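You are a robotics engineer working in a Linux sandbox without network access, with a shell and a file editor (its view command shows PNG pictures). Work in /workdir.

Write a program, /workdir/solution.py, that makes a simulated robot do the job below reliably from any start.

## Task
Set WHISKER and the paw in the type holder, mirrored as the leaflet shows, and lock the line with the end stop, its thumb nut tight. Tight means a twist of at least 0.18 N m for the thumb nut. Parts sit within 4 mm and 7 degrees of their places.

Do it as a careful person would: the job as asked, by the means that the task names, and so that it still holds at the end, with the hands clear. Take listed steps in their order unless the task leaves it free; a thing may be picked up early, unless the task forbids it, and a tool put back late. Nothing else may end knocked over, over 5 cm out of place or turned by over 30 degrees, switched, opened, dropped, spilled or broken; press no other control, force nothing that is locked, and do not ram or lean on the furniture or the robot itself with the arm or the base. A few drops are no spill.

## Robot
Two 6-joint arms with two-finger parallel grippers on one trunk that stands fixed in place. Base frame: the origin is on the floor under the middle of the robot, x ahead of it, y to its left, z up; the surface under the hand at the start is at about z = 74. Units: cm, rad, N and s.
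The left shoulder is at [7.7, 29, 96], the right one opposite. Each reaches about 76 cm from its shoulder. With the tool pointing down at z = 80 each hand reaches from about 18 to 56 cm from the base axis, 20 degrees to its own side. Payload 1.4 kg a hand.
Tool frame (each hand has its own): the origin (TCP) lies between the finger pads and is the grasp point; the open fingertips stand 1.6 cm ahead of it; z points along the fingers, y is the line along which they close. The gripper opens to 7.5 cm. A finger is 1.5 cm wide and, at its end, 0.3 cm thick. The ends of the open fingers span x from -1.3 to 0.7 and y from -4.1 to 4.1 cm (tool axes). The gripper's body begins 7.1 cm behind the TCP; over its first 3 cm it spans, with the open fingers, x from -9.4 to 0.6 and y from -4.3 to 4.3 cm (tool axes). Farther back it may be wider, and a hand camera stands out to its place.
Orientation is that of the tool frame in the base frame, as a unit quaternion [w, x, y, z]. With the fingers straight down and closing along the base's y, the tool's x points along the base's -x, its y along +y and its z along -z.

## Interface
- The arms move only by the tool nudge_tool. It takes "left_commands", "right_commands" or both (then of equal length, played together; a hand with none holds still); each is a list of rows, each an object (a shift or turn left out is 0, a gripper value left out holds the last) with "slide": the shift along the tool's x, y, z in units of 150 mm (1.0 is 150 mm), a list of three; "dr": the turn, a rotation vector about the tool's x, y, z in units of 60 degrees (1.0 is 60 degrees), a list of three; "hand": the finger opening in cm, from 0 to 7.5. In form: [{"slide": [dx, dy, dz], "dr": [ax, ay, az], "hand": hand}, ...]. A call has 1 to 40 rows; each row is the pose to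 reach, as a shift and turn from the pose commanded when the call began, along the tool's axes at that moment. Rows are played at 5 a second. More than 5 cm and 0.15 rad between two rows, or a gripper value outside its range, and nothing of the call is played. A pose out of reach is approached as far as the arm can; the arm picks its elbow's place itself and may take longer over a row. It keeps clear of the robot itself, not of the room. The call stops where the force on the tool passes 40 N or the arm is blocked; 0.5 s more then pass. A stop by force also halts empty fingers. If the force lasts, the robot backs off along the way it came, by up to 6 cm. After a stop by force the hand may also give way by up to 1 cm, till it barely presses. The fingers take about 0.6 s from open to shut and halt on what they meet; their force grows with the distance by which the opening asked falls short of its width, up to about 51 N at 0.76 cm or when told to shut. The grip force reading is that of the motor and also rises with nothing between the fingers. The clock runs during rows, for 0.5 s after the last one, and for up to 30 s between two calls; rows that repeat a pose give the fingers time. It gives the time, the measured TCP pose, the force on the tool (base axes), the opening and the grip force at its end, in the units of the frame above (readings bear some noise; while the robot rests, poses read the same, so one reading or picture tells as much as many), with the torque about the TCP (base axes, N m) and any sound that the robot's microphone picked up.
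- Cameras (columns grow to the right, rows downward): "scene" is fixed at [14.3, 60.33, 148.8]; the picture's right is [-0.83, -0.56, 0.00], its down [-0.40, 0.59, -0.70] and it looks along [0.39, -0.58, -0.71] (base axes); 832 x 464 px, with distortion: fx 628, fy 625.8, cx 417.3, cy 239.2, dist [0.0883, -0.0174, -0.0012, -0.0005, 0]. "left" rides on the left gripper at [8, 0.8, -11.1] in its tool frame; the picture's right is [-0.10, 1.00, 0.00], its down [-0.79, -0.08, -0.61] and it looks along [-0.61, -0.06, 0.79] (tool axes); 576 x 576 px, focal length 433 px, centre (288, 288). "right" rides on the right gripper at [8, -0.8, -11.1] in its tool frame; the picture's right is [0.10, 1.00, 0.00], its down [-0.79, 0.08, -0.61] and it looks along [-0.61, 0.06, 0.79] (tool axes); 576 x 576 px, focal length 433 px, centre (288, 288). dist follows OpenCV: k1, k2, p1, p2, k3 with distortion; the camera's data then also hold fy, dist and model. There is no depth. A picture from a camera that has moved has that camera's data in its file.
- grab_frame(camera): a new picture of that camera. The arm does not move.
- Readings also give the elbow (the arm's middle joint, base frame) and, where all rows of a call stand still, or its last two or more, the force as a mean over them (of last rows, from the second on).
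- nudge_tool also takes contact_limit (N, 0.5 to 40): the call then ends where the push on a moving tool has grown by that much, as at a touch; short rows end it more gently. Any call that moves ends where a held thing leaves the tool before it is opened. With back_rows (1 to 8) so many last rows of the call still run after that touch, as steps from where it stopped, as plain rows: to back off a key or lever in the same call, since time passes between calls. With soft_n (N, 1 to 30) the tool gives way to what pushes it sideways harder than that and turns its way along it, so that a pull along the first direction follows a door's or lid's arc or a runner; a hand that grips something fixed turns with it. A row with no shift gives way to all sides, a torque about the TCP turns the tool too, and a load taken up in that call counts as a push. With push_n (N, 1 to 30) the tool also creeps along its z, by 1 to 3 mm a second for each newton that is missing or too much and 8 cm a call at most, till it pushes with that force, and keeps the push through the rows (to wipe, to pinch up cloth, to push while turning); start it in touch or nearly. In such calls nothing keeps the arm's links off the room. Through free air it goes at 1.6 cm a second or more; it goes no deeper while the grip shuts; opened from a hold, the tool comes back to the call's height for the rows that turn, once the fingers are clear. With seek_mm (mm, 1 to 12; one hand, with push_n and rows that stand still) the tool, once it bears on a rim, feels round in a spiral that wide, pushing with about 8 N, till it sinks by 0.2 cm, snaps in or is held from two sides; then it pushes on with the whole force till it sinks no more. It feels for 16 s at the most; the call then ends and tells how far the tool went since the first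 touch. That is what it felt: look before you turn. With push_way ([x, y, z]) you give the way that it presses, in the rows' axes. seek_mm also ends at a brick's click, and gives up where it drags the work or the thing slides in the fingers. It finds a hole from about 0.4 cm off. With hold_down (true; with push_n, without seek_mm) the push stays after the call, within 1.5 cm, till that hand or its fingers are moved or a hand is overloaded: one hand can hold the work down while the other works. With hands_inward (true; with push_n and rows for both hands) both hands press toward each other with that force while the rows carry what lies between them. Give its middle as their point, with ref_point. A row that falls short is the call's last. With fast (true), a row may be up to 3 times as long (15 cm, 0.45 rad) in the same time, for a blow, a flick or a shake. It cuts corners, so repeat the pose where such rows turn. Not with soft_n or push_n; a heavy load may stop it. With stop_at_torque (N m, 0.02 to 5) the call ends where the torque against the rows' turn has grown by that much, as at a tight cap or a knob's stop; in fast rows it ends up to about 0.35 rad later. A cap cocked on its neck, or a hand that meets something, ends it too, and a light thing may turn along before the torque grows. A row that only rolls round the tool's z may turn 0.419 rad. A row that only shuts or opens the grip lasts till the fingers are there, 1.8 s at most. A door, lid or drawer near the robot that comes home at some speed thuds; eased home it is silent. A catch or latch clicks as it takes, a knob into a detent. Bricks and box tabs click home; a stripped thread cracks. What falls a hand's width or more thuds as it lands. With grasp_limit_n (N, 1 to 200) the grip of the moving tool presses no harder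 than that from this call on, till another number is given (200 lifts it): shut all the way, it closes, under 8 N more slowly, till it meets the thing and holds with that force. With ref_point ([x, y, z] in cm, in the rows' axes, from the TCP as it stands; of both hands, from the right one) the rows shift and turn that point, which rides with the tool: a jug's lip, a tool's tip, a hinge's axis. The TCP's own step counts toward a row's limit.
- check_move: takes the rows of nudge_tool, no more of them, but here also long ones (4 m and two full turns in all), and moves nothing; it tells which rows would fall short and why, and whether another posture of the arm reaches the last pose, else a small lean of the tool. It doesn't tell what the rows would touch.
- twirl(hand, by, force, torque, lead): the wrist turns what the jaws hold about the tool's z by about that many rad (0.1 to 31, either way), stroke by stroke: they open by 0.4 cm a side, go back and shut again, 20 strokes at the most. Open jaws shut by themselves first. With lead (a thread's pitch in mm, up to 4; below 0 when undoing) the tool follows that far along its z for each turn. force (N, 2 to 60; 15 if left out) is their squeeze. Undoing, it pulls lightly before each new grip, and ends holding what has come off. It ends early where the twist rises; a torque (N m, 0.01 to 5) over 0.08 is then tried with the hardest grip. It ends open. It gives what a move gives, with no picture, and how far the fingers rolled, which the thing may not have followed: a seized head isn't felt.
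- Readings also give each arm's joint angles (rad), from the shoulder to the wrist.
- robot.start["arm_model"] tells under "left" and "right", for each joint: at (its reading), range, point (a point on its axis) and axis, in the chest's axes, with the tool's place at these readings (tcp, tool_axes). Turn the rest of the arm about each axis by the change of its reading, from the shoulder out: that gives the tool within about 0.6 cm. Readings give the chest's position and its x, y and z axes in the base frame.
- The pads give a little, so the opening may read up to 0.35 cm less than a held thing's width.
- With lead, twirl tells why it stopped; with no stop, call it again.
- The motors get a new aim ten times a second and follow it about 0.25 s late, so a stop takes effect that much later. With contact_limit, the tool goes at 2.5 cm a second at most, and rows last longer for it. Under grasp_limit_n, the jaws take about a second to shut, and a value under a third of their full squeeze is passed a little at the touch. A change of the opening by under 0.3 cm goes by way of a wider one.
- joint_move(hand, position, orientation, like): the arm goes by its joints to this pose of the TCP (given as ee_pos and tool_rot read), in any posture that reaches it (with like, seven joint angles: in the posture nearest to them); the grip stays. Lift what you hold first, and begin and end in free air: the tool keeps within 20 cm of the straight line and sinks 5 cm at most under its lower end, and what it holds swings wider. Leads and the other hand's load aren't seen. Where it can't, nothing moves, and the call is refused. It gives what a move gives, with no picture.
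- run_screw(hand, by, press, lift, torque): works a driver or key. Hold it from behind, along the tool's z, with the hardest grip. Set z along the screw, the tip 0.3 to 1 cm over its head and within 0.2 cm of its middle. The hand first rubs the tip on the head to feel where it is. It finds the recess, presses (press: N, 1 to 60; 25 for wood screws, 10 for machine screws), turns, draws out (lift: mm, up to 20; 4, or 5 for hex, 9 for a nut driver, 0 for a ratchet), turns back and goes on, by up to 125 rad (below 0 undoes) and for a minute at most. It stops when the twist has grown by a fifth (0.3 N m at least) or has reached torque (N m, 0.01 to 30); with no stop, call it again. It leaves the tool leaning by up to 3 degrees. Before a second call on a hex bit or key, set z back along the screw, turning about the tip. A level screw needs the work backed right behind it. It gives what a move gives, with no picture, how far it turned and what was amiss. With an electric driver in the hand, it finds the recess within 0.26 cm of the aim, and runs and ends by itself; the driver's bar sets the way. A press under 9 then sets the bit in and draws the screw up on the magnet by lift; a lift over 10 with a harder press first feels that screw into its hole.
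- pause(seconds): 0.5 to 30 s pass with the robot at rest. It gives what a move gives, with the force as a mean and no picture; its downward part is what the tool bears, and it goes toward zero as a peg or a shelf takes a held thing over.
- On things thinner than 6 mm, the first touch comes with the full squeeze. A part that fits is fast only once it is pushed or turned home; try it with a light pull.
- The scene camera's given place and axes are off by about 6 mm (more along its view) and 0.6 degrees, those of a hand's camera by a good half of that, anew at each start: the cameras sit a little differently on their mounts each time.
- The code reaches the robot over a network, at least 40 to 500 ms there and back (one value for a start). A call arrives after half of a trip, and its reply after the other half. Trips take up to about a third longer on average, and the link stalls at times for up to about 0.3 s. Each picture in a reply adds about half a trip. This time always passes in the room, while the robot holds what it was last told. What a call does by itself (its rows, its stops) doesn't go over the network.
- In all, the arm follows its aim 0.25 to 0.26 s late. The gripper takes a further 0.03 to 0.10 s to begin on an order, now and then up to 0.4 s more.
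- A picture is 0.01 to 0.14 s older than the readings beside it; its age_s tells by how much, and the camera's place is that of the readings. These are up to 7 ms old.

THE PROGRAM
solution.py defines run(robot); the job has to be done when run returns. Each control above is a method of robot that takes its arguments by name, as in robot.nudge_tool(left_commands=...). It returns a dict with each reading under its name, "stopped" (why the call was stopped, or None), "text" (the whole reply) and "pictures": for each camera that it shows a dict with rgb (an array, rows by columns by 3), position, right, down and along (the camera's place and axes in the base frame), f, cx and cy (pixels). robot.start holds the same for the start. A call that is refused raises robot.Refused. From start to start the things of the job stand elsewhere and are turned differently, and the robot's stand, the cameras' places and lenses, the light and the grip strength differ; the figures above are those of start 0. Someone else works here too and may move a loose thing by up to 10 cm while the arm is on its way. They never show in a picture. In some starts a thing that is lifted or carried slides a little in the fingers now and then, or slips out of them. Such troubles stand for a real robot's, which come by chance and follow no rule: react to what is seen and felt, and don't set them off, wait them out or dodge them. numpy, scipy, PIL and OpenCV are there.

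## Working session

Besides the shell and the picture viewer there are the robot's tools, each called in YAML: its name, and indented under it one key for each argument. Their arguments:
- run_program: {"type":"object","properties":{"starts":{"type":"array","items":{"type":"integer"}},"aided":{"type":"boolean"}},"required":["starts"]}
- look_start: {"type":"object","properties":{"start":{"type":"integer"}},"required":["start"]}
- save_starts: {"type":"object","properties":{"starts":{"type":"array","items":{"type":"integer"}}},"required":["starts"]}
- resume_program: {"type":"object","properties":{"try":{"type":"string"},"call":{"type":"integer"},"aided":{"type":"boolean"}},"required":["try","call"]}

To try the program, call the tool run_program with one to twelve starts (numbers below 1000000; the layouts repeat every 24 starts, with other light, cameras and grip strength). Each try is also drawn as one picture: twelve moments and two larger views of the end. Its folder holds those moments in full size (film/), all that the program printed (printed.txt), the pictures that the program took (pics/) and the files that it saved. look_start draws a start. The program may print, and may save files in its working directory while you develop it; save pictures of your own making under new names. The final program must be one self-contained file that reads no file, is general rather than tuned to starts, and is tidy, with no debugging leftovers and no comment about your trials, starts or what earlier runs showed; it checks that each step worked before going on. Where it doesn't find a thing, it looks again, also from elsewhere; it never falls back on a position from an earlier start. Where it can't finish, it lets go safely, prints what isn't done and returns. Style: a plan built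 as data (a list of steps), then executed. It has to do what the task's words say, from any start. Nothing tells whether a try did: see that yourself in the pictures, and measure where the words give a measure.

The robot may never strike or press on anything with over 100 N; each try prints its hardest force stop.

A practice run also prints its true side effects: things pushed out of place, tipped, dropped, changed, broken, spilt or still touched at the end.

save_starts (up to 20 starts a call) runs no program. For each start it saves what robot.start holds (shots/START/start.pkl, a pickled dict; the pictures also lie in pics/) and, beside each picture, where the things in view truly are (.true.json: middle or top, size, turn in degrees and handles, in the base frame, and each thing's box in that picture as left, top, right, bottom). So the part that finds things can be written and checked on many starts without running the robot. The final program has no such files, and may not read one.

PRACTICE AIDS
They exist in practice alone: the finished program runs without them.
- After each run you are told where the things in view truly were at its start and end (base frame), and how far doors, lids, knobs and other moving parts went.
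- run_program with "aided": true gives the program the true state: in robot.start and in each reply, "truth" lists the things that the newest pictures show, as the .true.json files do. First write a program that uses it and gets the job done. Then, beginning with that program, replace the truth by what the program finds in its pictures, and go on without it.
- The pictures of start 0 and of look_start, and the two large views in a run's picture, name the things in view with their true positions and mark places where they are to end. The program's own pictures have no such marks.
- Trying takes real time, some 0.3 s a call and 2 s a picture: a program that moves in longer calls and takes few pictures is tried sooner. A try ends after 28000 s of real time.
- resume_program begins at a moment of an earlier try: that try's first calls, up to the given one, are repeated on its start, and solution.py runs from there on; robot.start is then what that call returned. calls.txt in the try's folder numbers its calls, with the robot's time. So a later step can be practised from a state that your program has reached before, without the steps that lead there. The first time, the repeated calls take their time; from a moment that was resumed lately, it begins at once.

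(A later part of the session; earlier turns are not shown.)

View /workdir/view/scenes0.png

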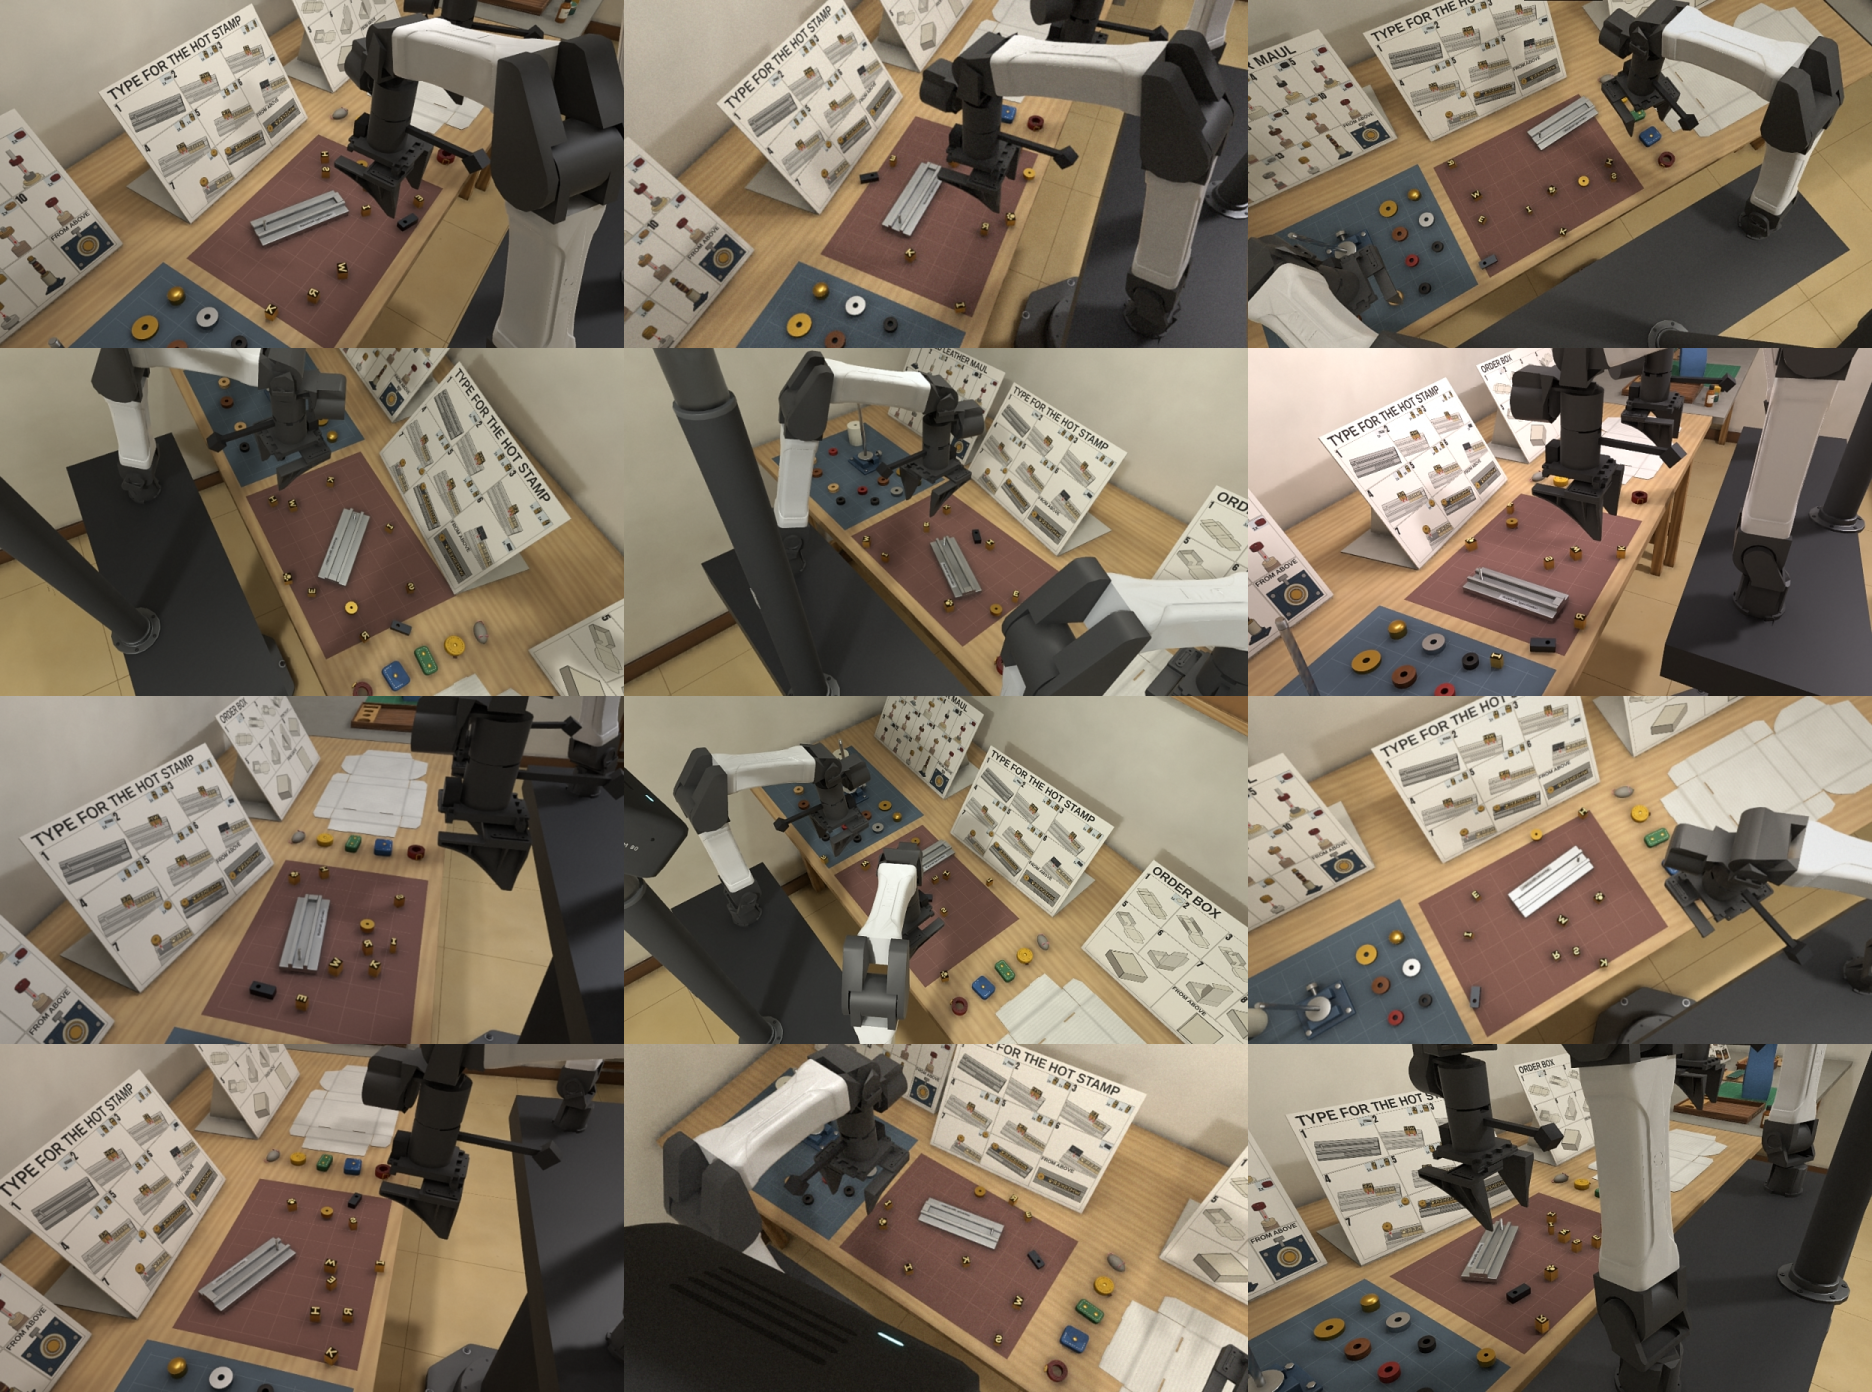

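View /workdir/view/scenes1.png

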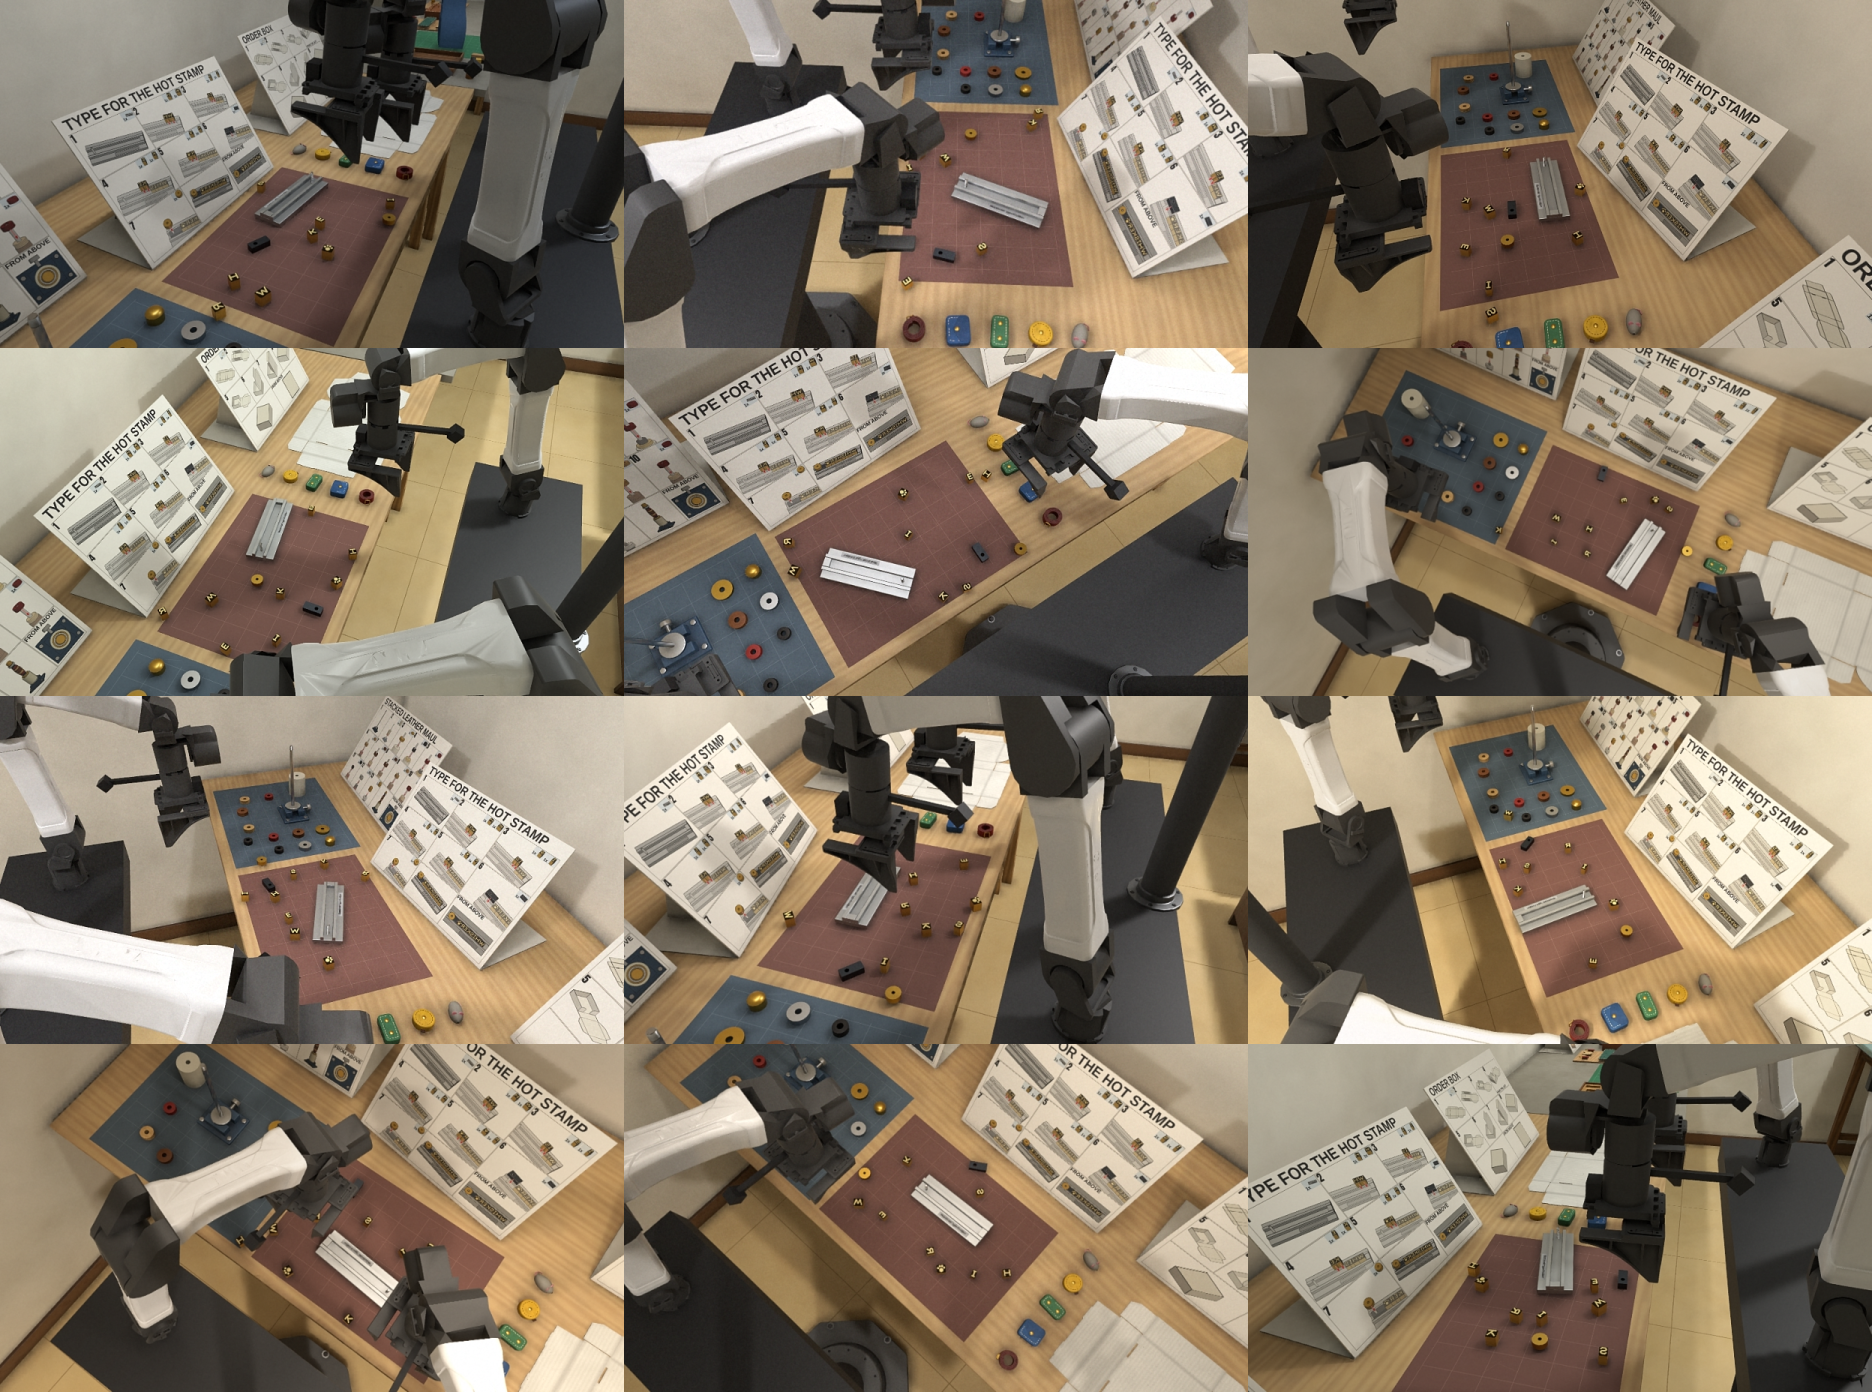

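look_start:
  start: 21

```text
t: 0.0
left_ee_pos: [34.58, 19.1, 95.74]
left_tool_rot: [0.0, 0.004, 1.0, -0.001]
left_wrist_force: [0.4, 1.0, 0.4]
left_wrist_torque: [0.01, 0.0, -0.01]
left_grip_width: 7.51
left_gripper_force: 0.0
left_joint angles: [0.319, 0.29, 0.0, 1.581, 1.269, 1.569, 0.312]
left_elbow: [15.1, 26.97, 121.32]
right_ee_pos: [26.02, -7.32, 97.87]
right_tool_rot: [-0.003, -0.008, 1.0, 0.007]
right_wrist_force: [-0.1, -0.9, 0.5]
right_wrist_torque: [-0.03, 0.03, -0.02]
right_grip_width: 7.51
right_gripper_force: 0.0
right_joint angles: [0.742, 0.23, 0.0, 1.574, 1.332, 1.557, 0.726]
right_elbow: [11.91, -24.61, 121.71]
chest position: [-0.02, 0.01, 96.02]
chest axes: [[1.0, -0.0002, 0.0], [0.0002, 1.0, 0.0], [0.0, 0.0, 1.0]]
pictures: runs/003_start21/pics/000_scene.png, runs/003_start21/pics/000_right.png, runs/003_start21/pics/000_left.png
```

View /workdir/runs/003_start21/pics/000_left.png

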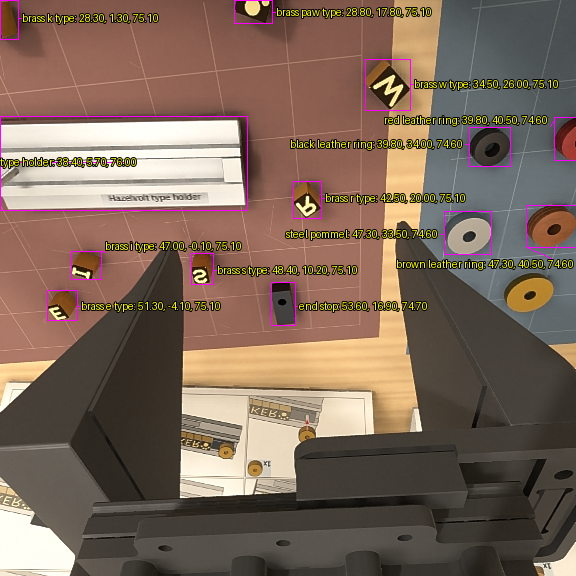

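```bash
cd /workdir; ls runs runs/*; python3 -c "
import cv2
im=cv2.imread('shots/19/pics/000_scene.png'); 
im=cv2.imread('shots/23/pics/000_scene.png')
c=im[70:400,0:330]
cv2.imwrite('view/a.png',cv2.resize(c,None,fx=3.5,fy=3.5,interpolation=cv2.INTER_CUBIC))"
```

```text
runs:
003_start21

runs/003_start21:
pics
```

View /workdir/view/a.png

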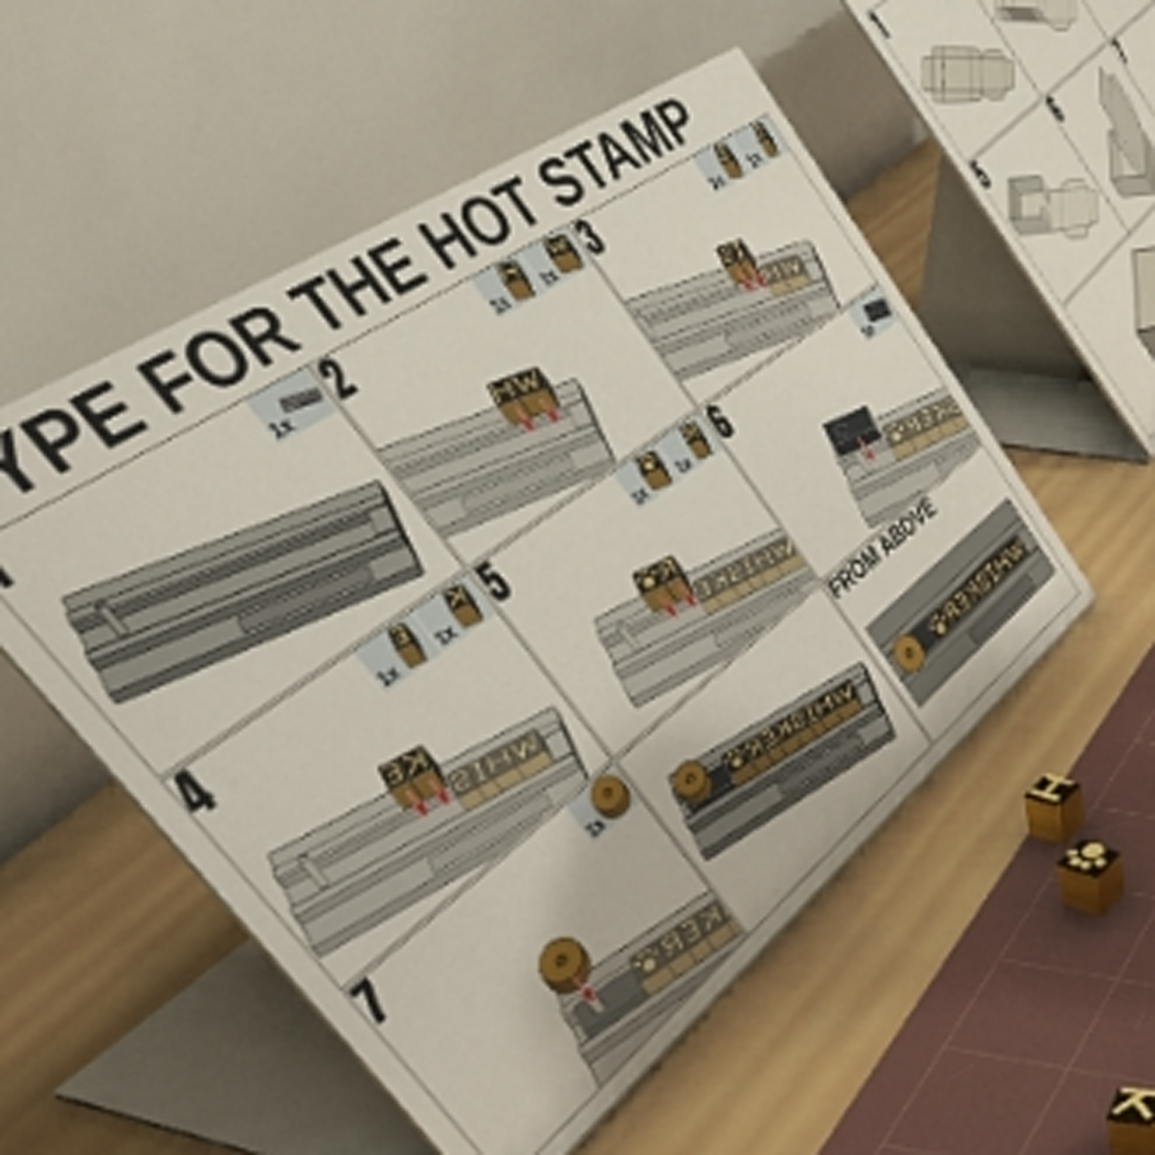

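```bash
cd /workdir; cat > tools/kin.py <<'E'
import numpy as np, time
from scipy.spatial.transform import Rotation as Rot

def rv(v): return Rot.from_rotvec(v).as_matrix()
def logr(R): return Rot.from_matrix(R).as_rotvec()
def quat(q): return Rot.from_quat([q[1],q[2],q[3],q[0]]).as_matrix()
def T_(R,p):
    T=np.eye(4); T[:3,:3]=R; T[:3,3]=p; return T
def inv(T): return T_(T[:3,:3].T,-T[:3,:3].T@T[:3,3])
DOWN=np.diag([-1.,1,-1])
def Rz(a): return rv([0,0,a])
def pose(r,h): return T_(quat(r[h+'_tool_rot']),r[h+'_ee_pos'])
def rows_to(A,B,step=2.5,turn=0.12,hand=None,hold=0):
    D=inv(A)@B; w=logr(D[:3,:3]); d=D[:3,3]
    n=int(max(1,np.ceil(np.linalg.norm(d)/step),np.ceil(np.linalg.norm(w)/turn)))
    rows=[]
    for k in list(range(1,n+1))+[n]*hold:
        row={'slide':list(d*k/n/15),'dr':list(w*k/n/np.radians(60))}
        if hand is not None: row['hand']=hand
        rows.append(row)
    return rows
E
cat tools/kin.py > solution.py; cat >> solution.py <<'E'

def run(robot):
    r=robot.start
    print([k for k in dir(robot) if not k.startswith('_')])
    h='left'
    cmd=pose(r,h)
    def go(B,**kw):
        nonlocal cmd,r
        t=time.time()
        r=robot.nudge_tool(**{h+'_commands':rows_to(cmd,B,**kw)})
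        cmd=B
        P=pose(r,h)
        print('t',r['t'],'stopped',r['stopped'],'err',np.round(P[:3,3]-B[:3,3],2),np.round(np.degrees(logr(P[:3,:3]@B[:3,:3].T)),2),list(r['pictures']),time.time()-t)
        return r
    go(T_(DOWN,[34,15,95]))
    print(r['text']); print(list(r))
    g=robot.grab_frame(camera='left'); print(g['text']); print(list(g))
    c=robot.check_move(left_commands=rows_to(cmd,T_(DOWN,[70,15,80]),step=5)); print(c)
    # the leaflet
    go(T_(rv([0,-0.35,0])@DOWN,[50,12,98])); robot.grab_frame(camera='left')
    go(T_(rv([0,-0.6,0])@DOWN,[58,5,92])); robot.grab_frame(camera='left')
    go(T_(DOWN,[38,6,92])); robot.grab_frame(camera='left')
    go(T_(DOWN,[38,6,84])); robot.grab_frame(camera='left')
    go(T_(DOWN,[38,-1,81.5])); robot.grab_frame(camera='left')
    go(T_(DOWN,[38,12,81.5])); robot.grab_frame(camera='left')
    go(T_(Rz(-1.57)@DOWN,[38,2,82])); robot.grab_frame(camera='left')
    go(T_(Rz(-1.57)@DOWN,[38,-1,82]),hand=0,hold=4); robot.grab_frame(camera='left')
    go(T_(Rz(-1.57)@DOWN,[38,-1,82]),hand=1.8,hold=4); robot.grab_frame(camera='left')
    go(T_(DOWN,[42.5,20,80]),hand=7.5,hold=4); robot.grab_frame(camera='left')
    go(T_(DOWN,[53,17,80]),hand=7.5,hold=4); robot.grab_frame(camera='left')
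    go(T_(DOWN,[48,10,80]),hand=7.5,hold=4); robot.grab_frame(camera='left')
E
```

```text
(no output)
```

run_program:
  starts: [21]
  aided: true

```text
start 21: the program ran to its end; ended at 28 s after 27 calls; force stops 0; side effects: none; picture: runs/004_start21/film.png
truly, at the start (base frame, cm): type holder middle [38.4, 5.7, 76.0], turned 86.0 degrees; brass w type middle [34.5, 26.0, 75.1], turned -138.0 degrees; brass h type middle [28.1, 30.1, 75.1], turned 163.0 degrees; brass i type middle [47.0, -0.1, 75.1], turned -28.0 degrees; brass s type middle [48.4, 10.2, 75.1], turned 89.0 degrees; brass k type middle [28.3, 1.3, 75.1], turned 82.0 degrees; brass e type middle [51.3, -4.1, 75.1], turned -80.0 degrees; brass r type middle [42.5, 20.0, 75.1], turned -58.0 degrees; brass paw type middle [28.8, 17.8, 75.1], turned 66.0 degrees; end stop middle [53.6, 16.9, 74.7], turned 2.0 degrees; thumb nut middle [42.0, -15.8, 74.8], turned 135.0 degrees; black leather ring middle [39.8, 34.0, 74.6], turned -90.0 degrees; steel pommel middle [47.3, 33.5, 74.6], turned -90.0 degrees; red leather ring middle [39.8, 40.5, 74.6], turned -90.0 degrees; collar middle [30.3, -27.8, 74.8], turned 110.0 degrees; brown leather ring middle [47.3, 40.5, 74.6], turned -90.0 degrees
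truly, at the end (base frame, cm): type holder middle [38.4, 5.7, 76.0], turned 86.0 degrees; brass w type middle [34.5, 26.0, 75.1], turned -138.0 degrees; brass h type middle [28.1, 30.1, 75.1], turned 163.0 degrees; brass i type middle [47.0, -0.1, 75.1], turned -28.0 degrees; brass s type middle [48.4, 10.2, 75.1], turned 89.0 degrees; brass k type middle [28.3, 1.3, 75.1], turned 82.0 degrees; brass e type middle [51.3, -4.1, 75.1], turned -80.0 degrees; brass r type middle [42.5, 20.0, 75.1], turned -58.0 degrees; brass paw type middle [28.8, 17.8, 75.1], turned 66.0 degrees; end stop middle [53.6, 16.9, 74.7], turned 2.0 degrees; thumb nut middle [42.0, -15.8, 74.8], turned 135.0 degrees; steel pommel middle [47.3, 33.5, 74.6], turned -90.0 degrees; dome nut middle [54.8, 33.5, 75.1], turned -90.0 degrees; brown leather ring middle [47.3, 40.5, 74.6], turned -90.0 degrees; brass guard middle [54.8, 40.5, 74.4], turned -90.0 degrees; collar middle [30.3, -27.8, 74.8], turned 110.0 degrees
 [74.0, 76.3]}, {'name': 'brass k type', 'centre': [28.3, 1.3, 75.1], 'size': [1.6, 1.8, 2.3], 'yaw': 82.0, 'tilt': 0, 'foot_top_z': [74.0, 76.3]}, {'name': 'brass e type', 'centre': [51.3, -4.1, 75.1], 'size': [1.3, 1.8, 2.3], 'yaw': -80.0, 'tilt': 0, 'foot_top_z': [74.0, 76.3]}, {'name': 'brass r type', 'centre': [42.5, 20.0, 75.1], 'size': [1.5, 1.8, 2.3], 'yaw': -58.0, 'tilt': 0, 'foot_top_z': [74.0, 76.3]}, {'name': 'brass paw type', 'centre': [28.8, 17.8, 75.1], 'size': [2.0, 1.8, 2.3], 'yaw': 66.0, 'tilt': 0, 'foot_top_z': [74.0, 76.3]}, {'name': 'end stop', 'centre': [53.6, 16.9, 74.7], 'size': [4.2, 1.8, 1.4], 'yaw': 2.0, 'tilt': 0, 'foot_top_z': [74.0, 75.4]}, {'name': 'thumb nut', 'centre': [42.0, -15.8, 74.8], 'size': [2.7, 2.7, 1.6], 'yaw': 135.0, 'tilt': 0, 'foot_top_z':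 [74.0, 75.6]}, {'name': 'black leather ring', 'centre': [39.8, 34.0, 74.6], 'size': [2.6, 2.6, 1.2], 'yaw': -90.0, 'tilt': 0, 'foot_top_z': [74.0, 75.2]}, {'name': 'steel pommel', 'centre': [47.3, 33.5, 74.6], 'size': [3.6, 3.6, 1.2], 'yaw': -90.0, 'tilt': 0, 'foot_top_z': [74.0, 75.2]}, {'name': 'collar', 'centre': [30.3, -27.8, 74.8], 'size': [4.2, 4.0, 1.7], 'yaw': 110.0, 'tilt': 0, 'foot_top_z': [74.0, 75.7]}, {'name': 'purse', 'centre': [38.1, -27.8, 74.9], 'size': [5.0, 4.2, 1.9], 'yaw': -86.0, 'tilt': 0, 'foot_top_z': [74.0, 75.9]}, {'name': 'dome nut', 'centre': [54.8, 33.5, 75.1], 'size': [2.9, 2.9, 2.2], 'yaw': -90.0, 'tilt': 0, 'foot_top_z': [74.0, 76.2]}], 'pictures': {}}
t 3.2 stopped None err [-0.78 -0.45  0.43] [-1.26  0.47 -0.11] [] 0.7233281135559082
t 5.0 stopped None err [-0.7   0.61  0.28] [ 0.02  1.75 -0.83] [] 0.6043260097503662
t 7.5 stopped None err [ 0.74  0.21 -1.02] [ 0.92 -0.46 -0.34] [] 1.0584869384765625
t 9.1 stopped None err [0.25 0.31 1.22] [ 0.11 -0.92 -0.23] [] 0.6085889339447021
t 10.4 stopped None err [0.43 0.2  0.4 ] [-0.57 -1.49 -0.92] [] 0.43420934677124023
t 12.3 stopped None err [-0.43  0.02 -0.73] [1.03 1.72 1.15] [] 0.7578608989715576
t 15.3 stopped None err [0.03 2.97 0.47] [-0.9  -0.74 26.87] [] 1.1184382438659668
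t 16.4 stopped None err [1.43 3.47 0.4 ] [-1.22 -1.06 25.27] [] 0.4714682102203369
t 18.9 stopped None err [1.27 3.63 0.48] [-0.73 -0.57 25.28] [] 0.9845290184020996
t 23.3 stopped None err [-8.61  3.56 -0.53] [ 0.92  1.27 24.24] [] 1.5814316272735596
t 25.8 stopped None err [-8.25  8.08  0.23] [ 0.23 -0.92 25.4 ] [] 1.1554937362670898
t 28.2 stopped None err [-4.63  6.89  0.35] [-0.12 -0.81 24.6 ] [] 0.8595318794250488
```

```bash
cd /workdir; ls -R runs/004_start21 | head -70; cut -c1-400 runs/004_start21/printed.txt | head -70; cut -c1-200 runs/004_start21/calls.txt
```

```text
runs/004_start21:
calls.txt
film
film.png
pics
printed.txt
solution.py

runs/004_start21/film:
00_0s.png
01_5s.png
02_5s.png
03_10s.png
04_10s.png
05_16s.png
06_16s.png
07_23s.png
08_23s.png
09_28s.png
10_28s.png
11_28s.png

runs/004_start21/pics:
000_left.json
000_left.png
000_right.json
000_right.png
000_scene.json
000_scene.png
002_left.json
002_left.png
005_left.json
005_left.png
007_left.json
007_left.png
010_left.json
010_left.png
012_left.json
012_left.png
015_left.json
015_left.png
017_left.json
017_left.png
019_left.json
019_left.png
022_left.json
022_left.png
024_left.json
024_left.png
027_left.json
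027_left.png
029_left.json
029_left.png
031_left.json
031_left.png
['Refused', 'start']
t 1.0 stopped None err [-0.59  0.62  0.21] [ 0.    0.46 -1.15] [] 0.5597701072692871
t: 1.0
left_ee_pos: [33.41, 15.62, 95.21]
left_tool_rot: [-0.004, 0.01, 1.0, 0.0]
left_wrist_force: [-4.2, 2.1, -1.1]
left_wrist_torque: [0.09, 0.02, -0.07]
left_grip_width: 7.51
left_gripper_force: 0.0
left_joint angles: [0.426, 0.307, 0.0, 1.581, 1.26, 1.567, 0.407]
left_elbow: [15.1, 25.9, 121.2]
right_ee_pos: [26.01, -7.3, 97.87]
right_tool_rot: [-0.003, -0.008, 1.0, 0.007]
right_wrist_force: [-0.5, 0.4, 0.6]
right_wrist_torque: [-0.02, 0.01, 0.0]
right_grip_width: 7.51
right_gripper_force: 0.1
right_joint angles: [0.744, 0.23, 0.0, 1.574, 1.332, 1.557, 0.726]
right_elbow: [11.91, -24.61, 121.71]
left joints allow a turn about the tool's z of: [2.618, -1.571]
chest position: [-0.02, 0.01, 96.02]
chest axes: [[1.0, 0.0, 0.0], [0.0, 1.0, 0.0], [0.0, 0.0, 1.0]]
['stopped', 'text', 't', 'left_ee_pos', 'left_tool_rot', 'left_wrist_force', 'left_wrist_torque', 'left_grip_width', 'left_gripper_force', 'left_joint angles', 'left_elbow', 'right_ee_pos', 'right_tool_rot', 'right_wrist_force', 'right_wrist_torque', 'right_grip_width', 'right_gripper_force', 'right_joint angles', 'right_elbow', "left joints allow a turn about the tool's z of", 'chest position', '
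taken
['stopped', 'text', 'taken', 'truth', 'pictures']
{'stopped': None, 'text': 'left hand would fall short: row 4, 5, 6, 7, 8 (row 4: joint 4 at its end (1 is at the shoulder); short by 2.0 cm and 0.0 rad; no clear posture reaches the last pose from here)', 'left hand would fall short': 'row 4, 5, 6, 7, 8 (row 4: joint 4 at its end (1 is at the shoulder); short by 2.0 cm and 0.0 rad; no clear posture reaches the last pose from here)', 'truth': [{'na
t 3.2 stopped None err [-0.78 -0.45  0.43] [-1.26  0.47 -0.11] [] 0.7233281135559082
t 5.0 stopped None err [-0.7   0.61  0.28] [ 0.02  1.75 -0.83] [] 0.6043260097503662
t 7.5 stopped None err [ 0.74  0.21 -1.02] [ 0.92 -0.46 -0.34] [] 1.0584869384765625
t 9.1 stopped None err [0.25 0.31 1.22] [ 0.11 -0.92 -0.23] [] 0.6085889339447021
t 10.4 stopped None err [0.43 0.2  0.4 ] [-0.57 -1.49 -0.92] [] 0.43420934677124023
t 12.3 stopped None err [-0.43  0.02 -0.73] [1.03 1.72 1.15] [] 0.7578608989715576
t 15.3 stopped None err [0.03 2.97 0.47] [-0.9  -0.74 26.87] [] 1.1184382438659668
t 16.4 stopped None err [1.43 3.47 0.4 ] [-1.22 -1.06 25.27] [] 0.4714682102203369
t 18.9 stopped None err [1.27 3.63 0.48] [-0.73 -0.57 25.28] [] 0.9845290184020996
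t 23.3 stopped None err [-8.61  3.56 -0.53] [ 0.92  1.27 24.24] [] 1.5814316272735596
t 25.8 stopped None err [-8.25  8.08  0.23] [ 0.23 -0.92 25.4 ] [] 1.1554937362670898
t 28.2 stopped None err [-4.63  6.89  0.35] [-0.12 -0.81 24.6 ] [] 0.8595318794250488
1 1.0 s nudge_tool
2 1.1 s grab_frame
3 1.2 s check_move
4 3.2 s nudge_tool
5 3.3 s grab_frame
6 5.0 s nudge_tool
7 5.1 s grab_frame
8 7.5 s nudge_tool
9 7.6 s grab_frame
10 9.1 s nudge_tool
11 9.2 s grab_frame
12 10.4 s nudge_tool
13 10.5 s grab_frame
14 12.3 s nudge_tool
15 12.4 s grab_frame
16 15.3 s nudge_tool
17 15.3 s grab_frame
18 16.4 s nudge_tool
19 16.5 s grab_frame
20 18.9 s nudge_tool
21 19.0 s grab_frame
22 23.3 s nudge_tool
23 23.4 s grab_frame
24 25.8 s nudge_tool
25 25.9 s grab_frame
26 28.2 s nudge_tool
27 28.3 s grab_frame
```

```bash
cd /workdir; cat > tools/mont.py <<'E'
import sys,cv2,numpy as np
def mont(files,cols,out,scale=1.0):
    ims=[]
    for f in files:
        im=cv2.imread(f) if isinstance(f,str) else f
        if scale!=1: im=cv2.resize(im,None,fx=scale,fy=scale,interpolation=cv2.INTER_AREA if scale<1 else cv2.INTER_CUBIC)
        if isinstance(f,str): cv2.putText(im,f.split('/')[-1][:-4],(3,14),0,0.45,(0,255,0),1)
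        ims.append(im)
    h=max(i.shape[0] for i in ims); w=max(i.shape[1] for i in ims)
    ims=[cv2.copyMakeBorder(i,0,h-i.shape[0],0,w-i.shape[1],0) for i in ims]
    while len(ims)%cols: ims.append(np.zeros_like(ims[0]))
    cv2.imwrite(out,np.vstack([np.hstack(ims[i:i+cols]) for i in range(0,len(ims),cols)]))
if __name__=='__main__':
    mont(sys.argv[4:],int(sys.argv[2]),sys.argv[1],float(sys.argv[3]))
E
P=runs/004_start21/pics; python3 tools/mont.py view/a.png 3 1 $P/{007,010,012,015,017,019,022,024,027}_left.png
```

```text
(no output)
```

View /workdir/view/a.png

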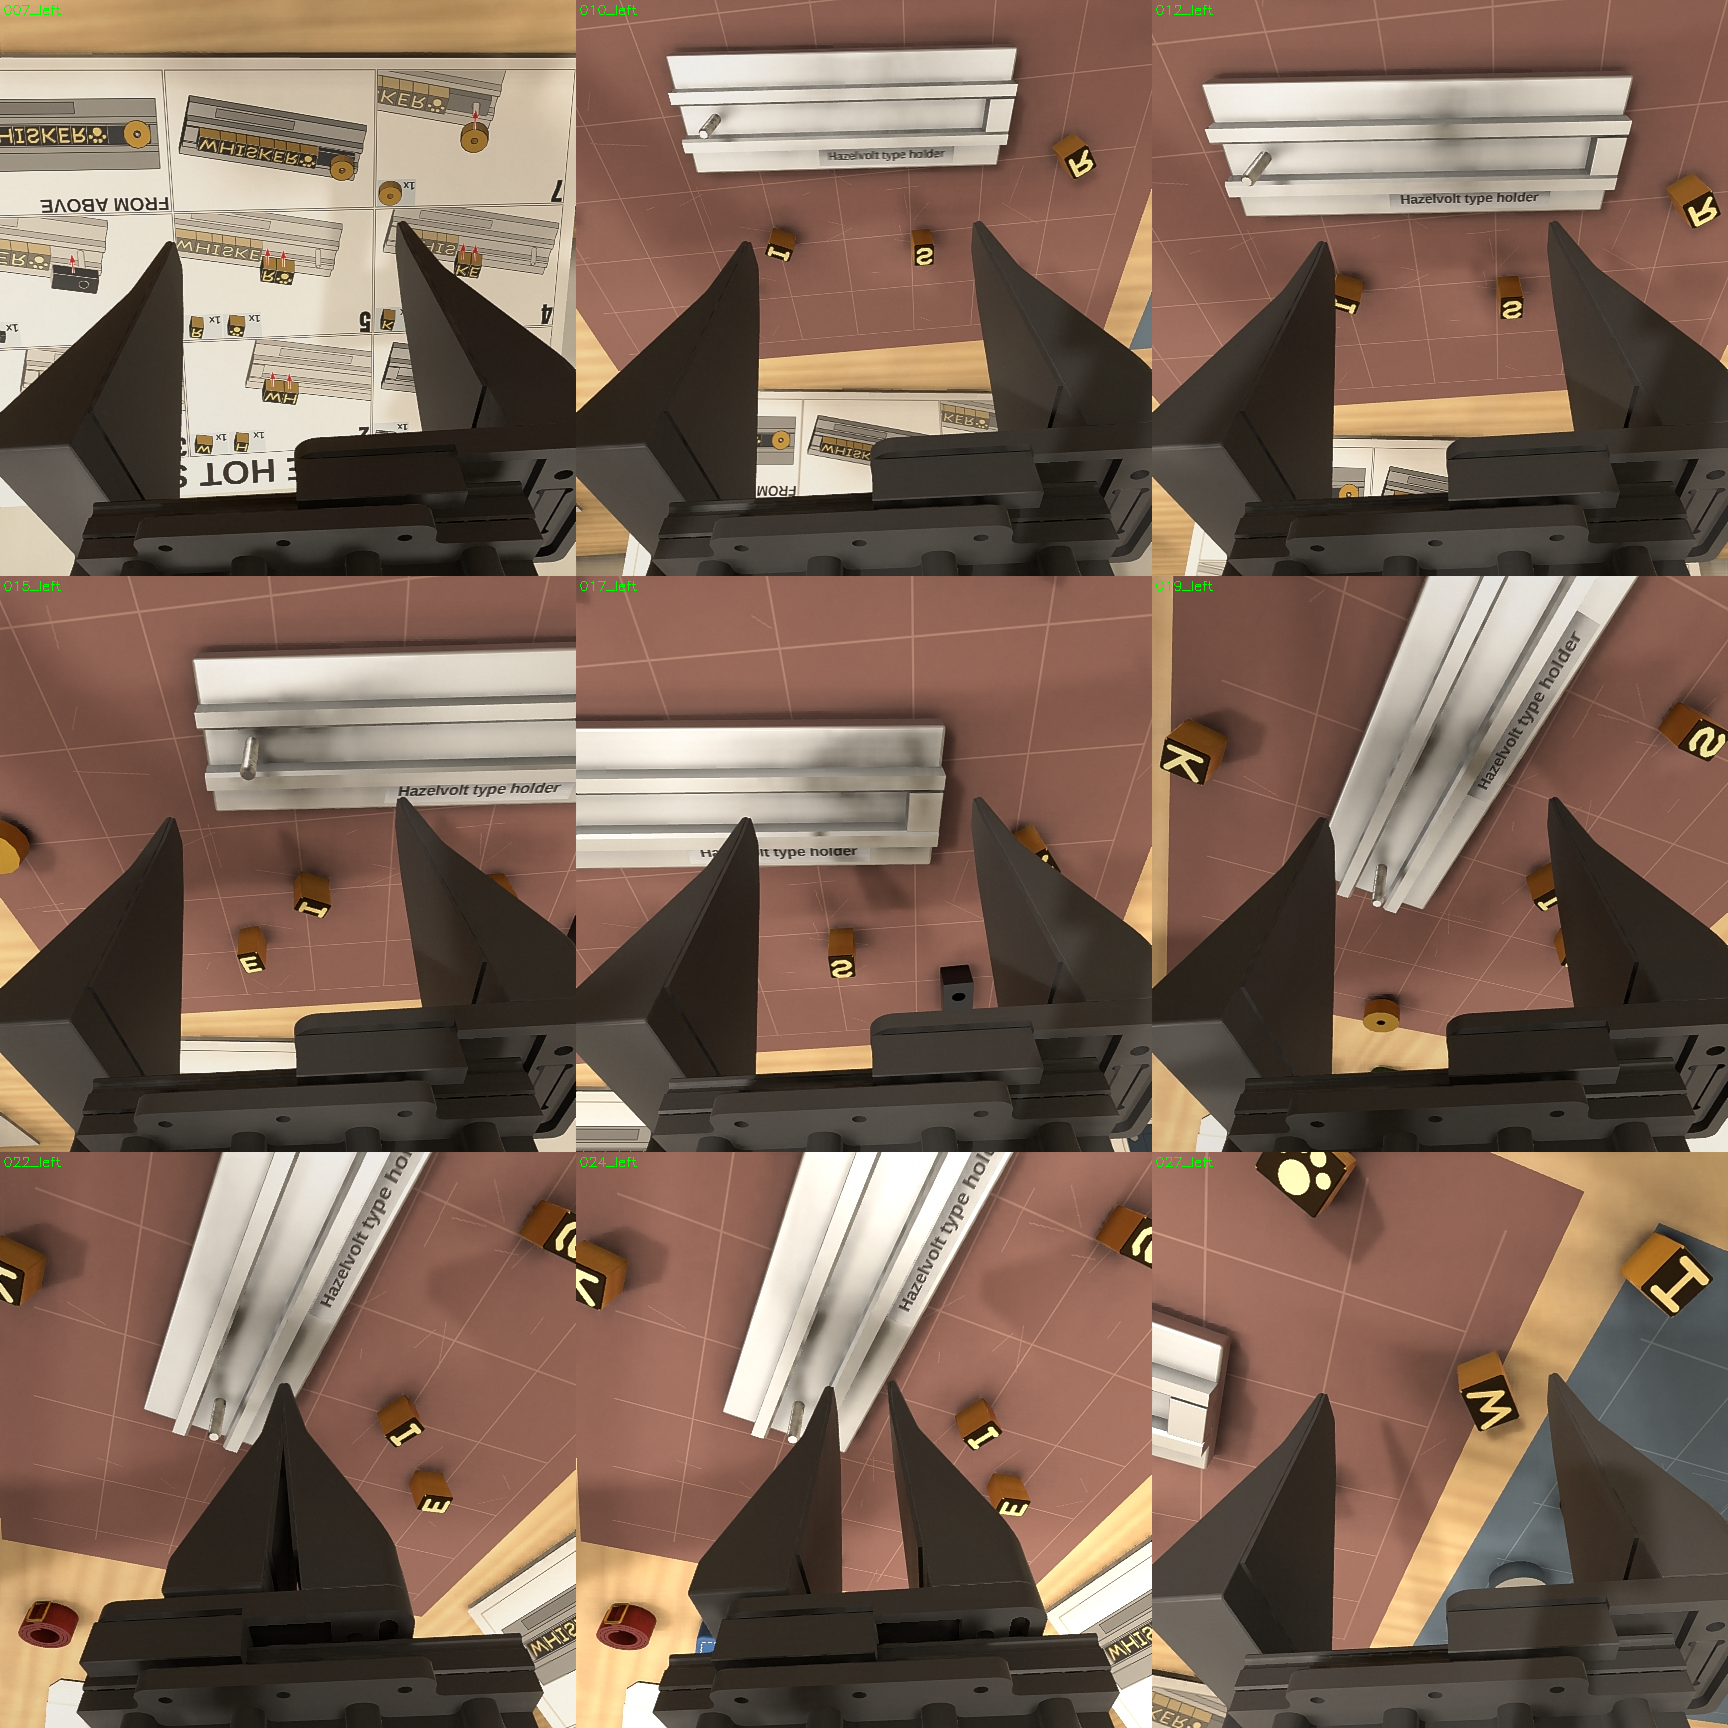

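```bash
cd /workdir; python3 -c "
import cv2
im=cv2.imread('runs/004_start21/pics/007_left.png')[::-1,::-1][250:530]
cv2.imwrite('view/a.png',cv2.resize(im,None,fx=3.2,fy=3.2,interpolation=cv2.INTER_CUBIC))"
```

```text
(no output)
```

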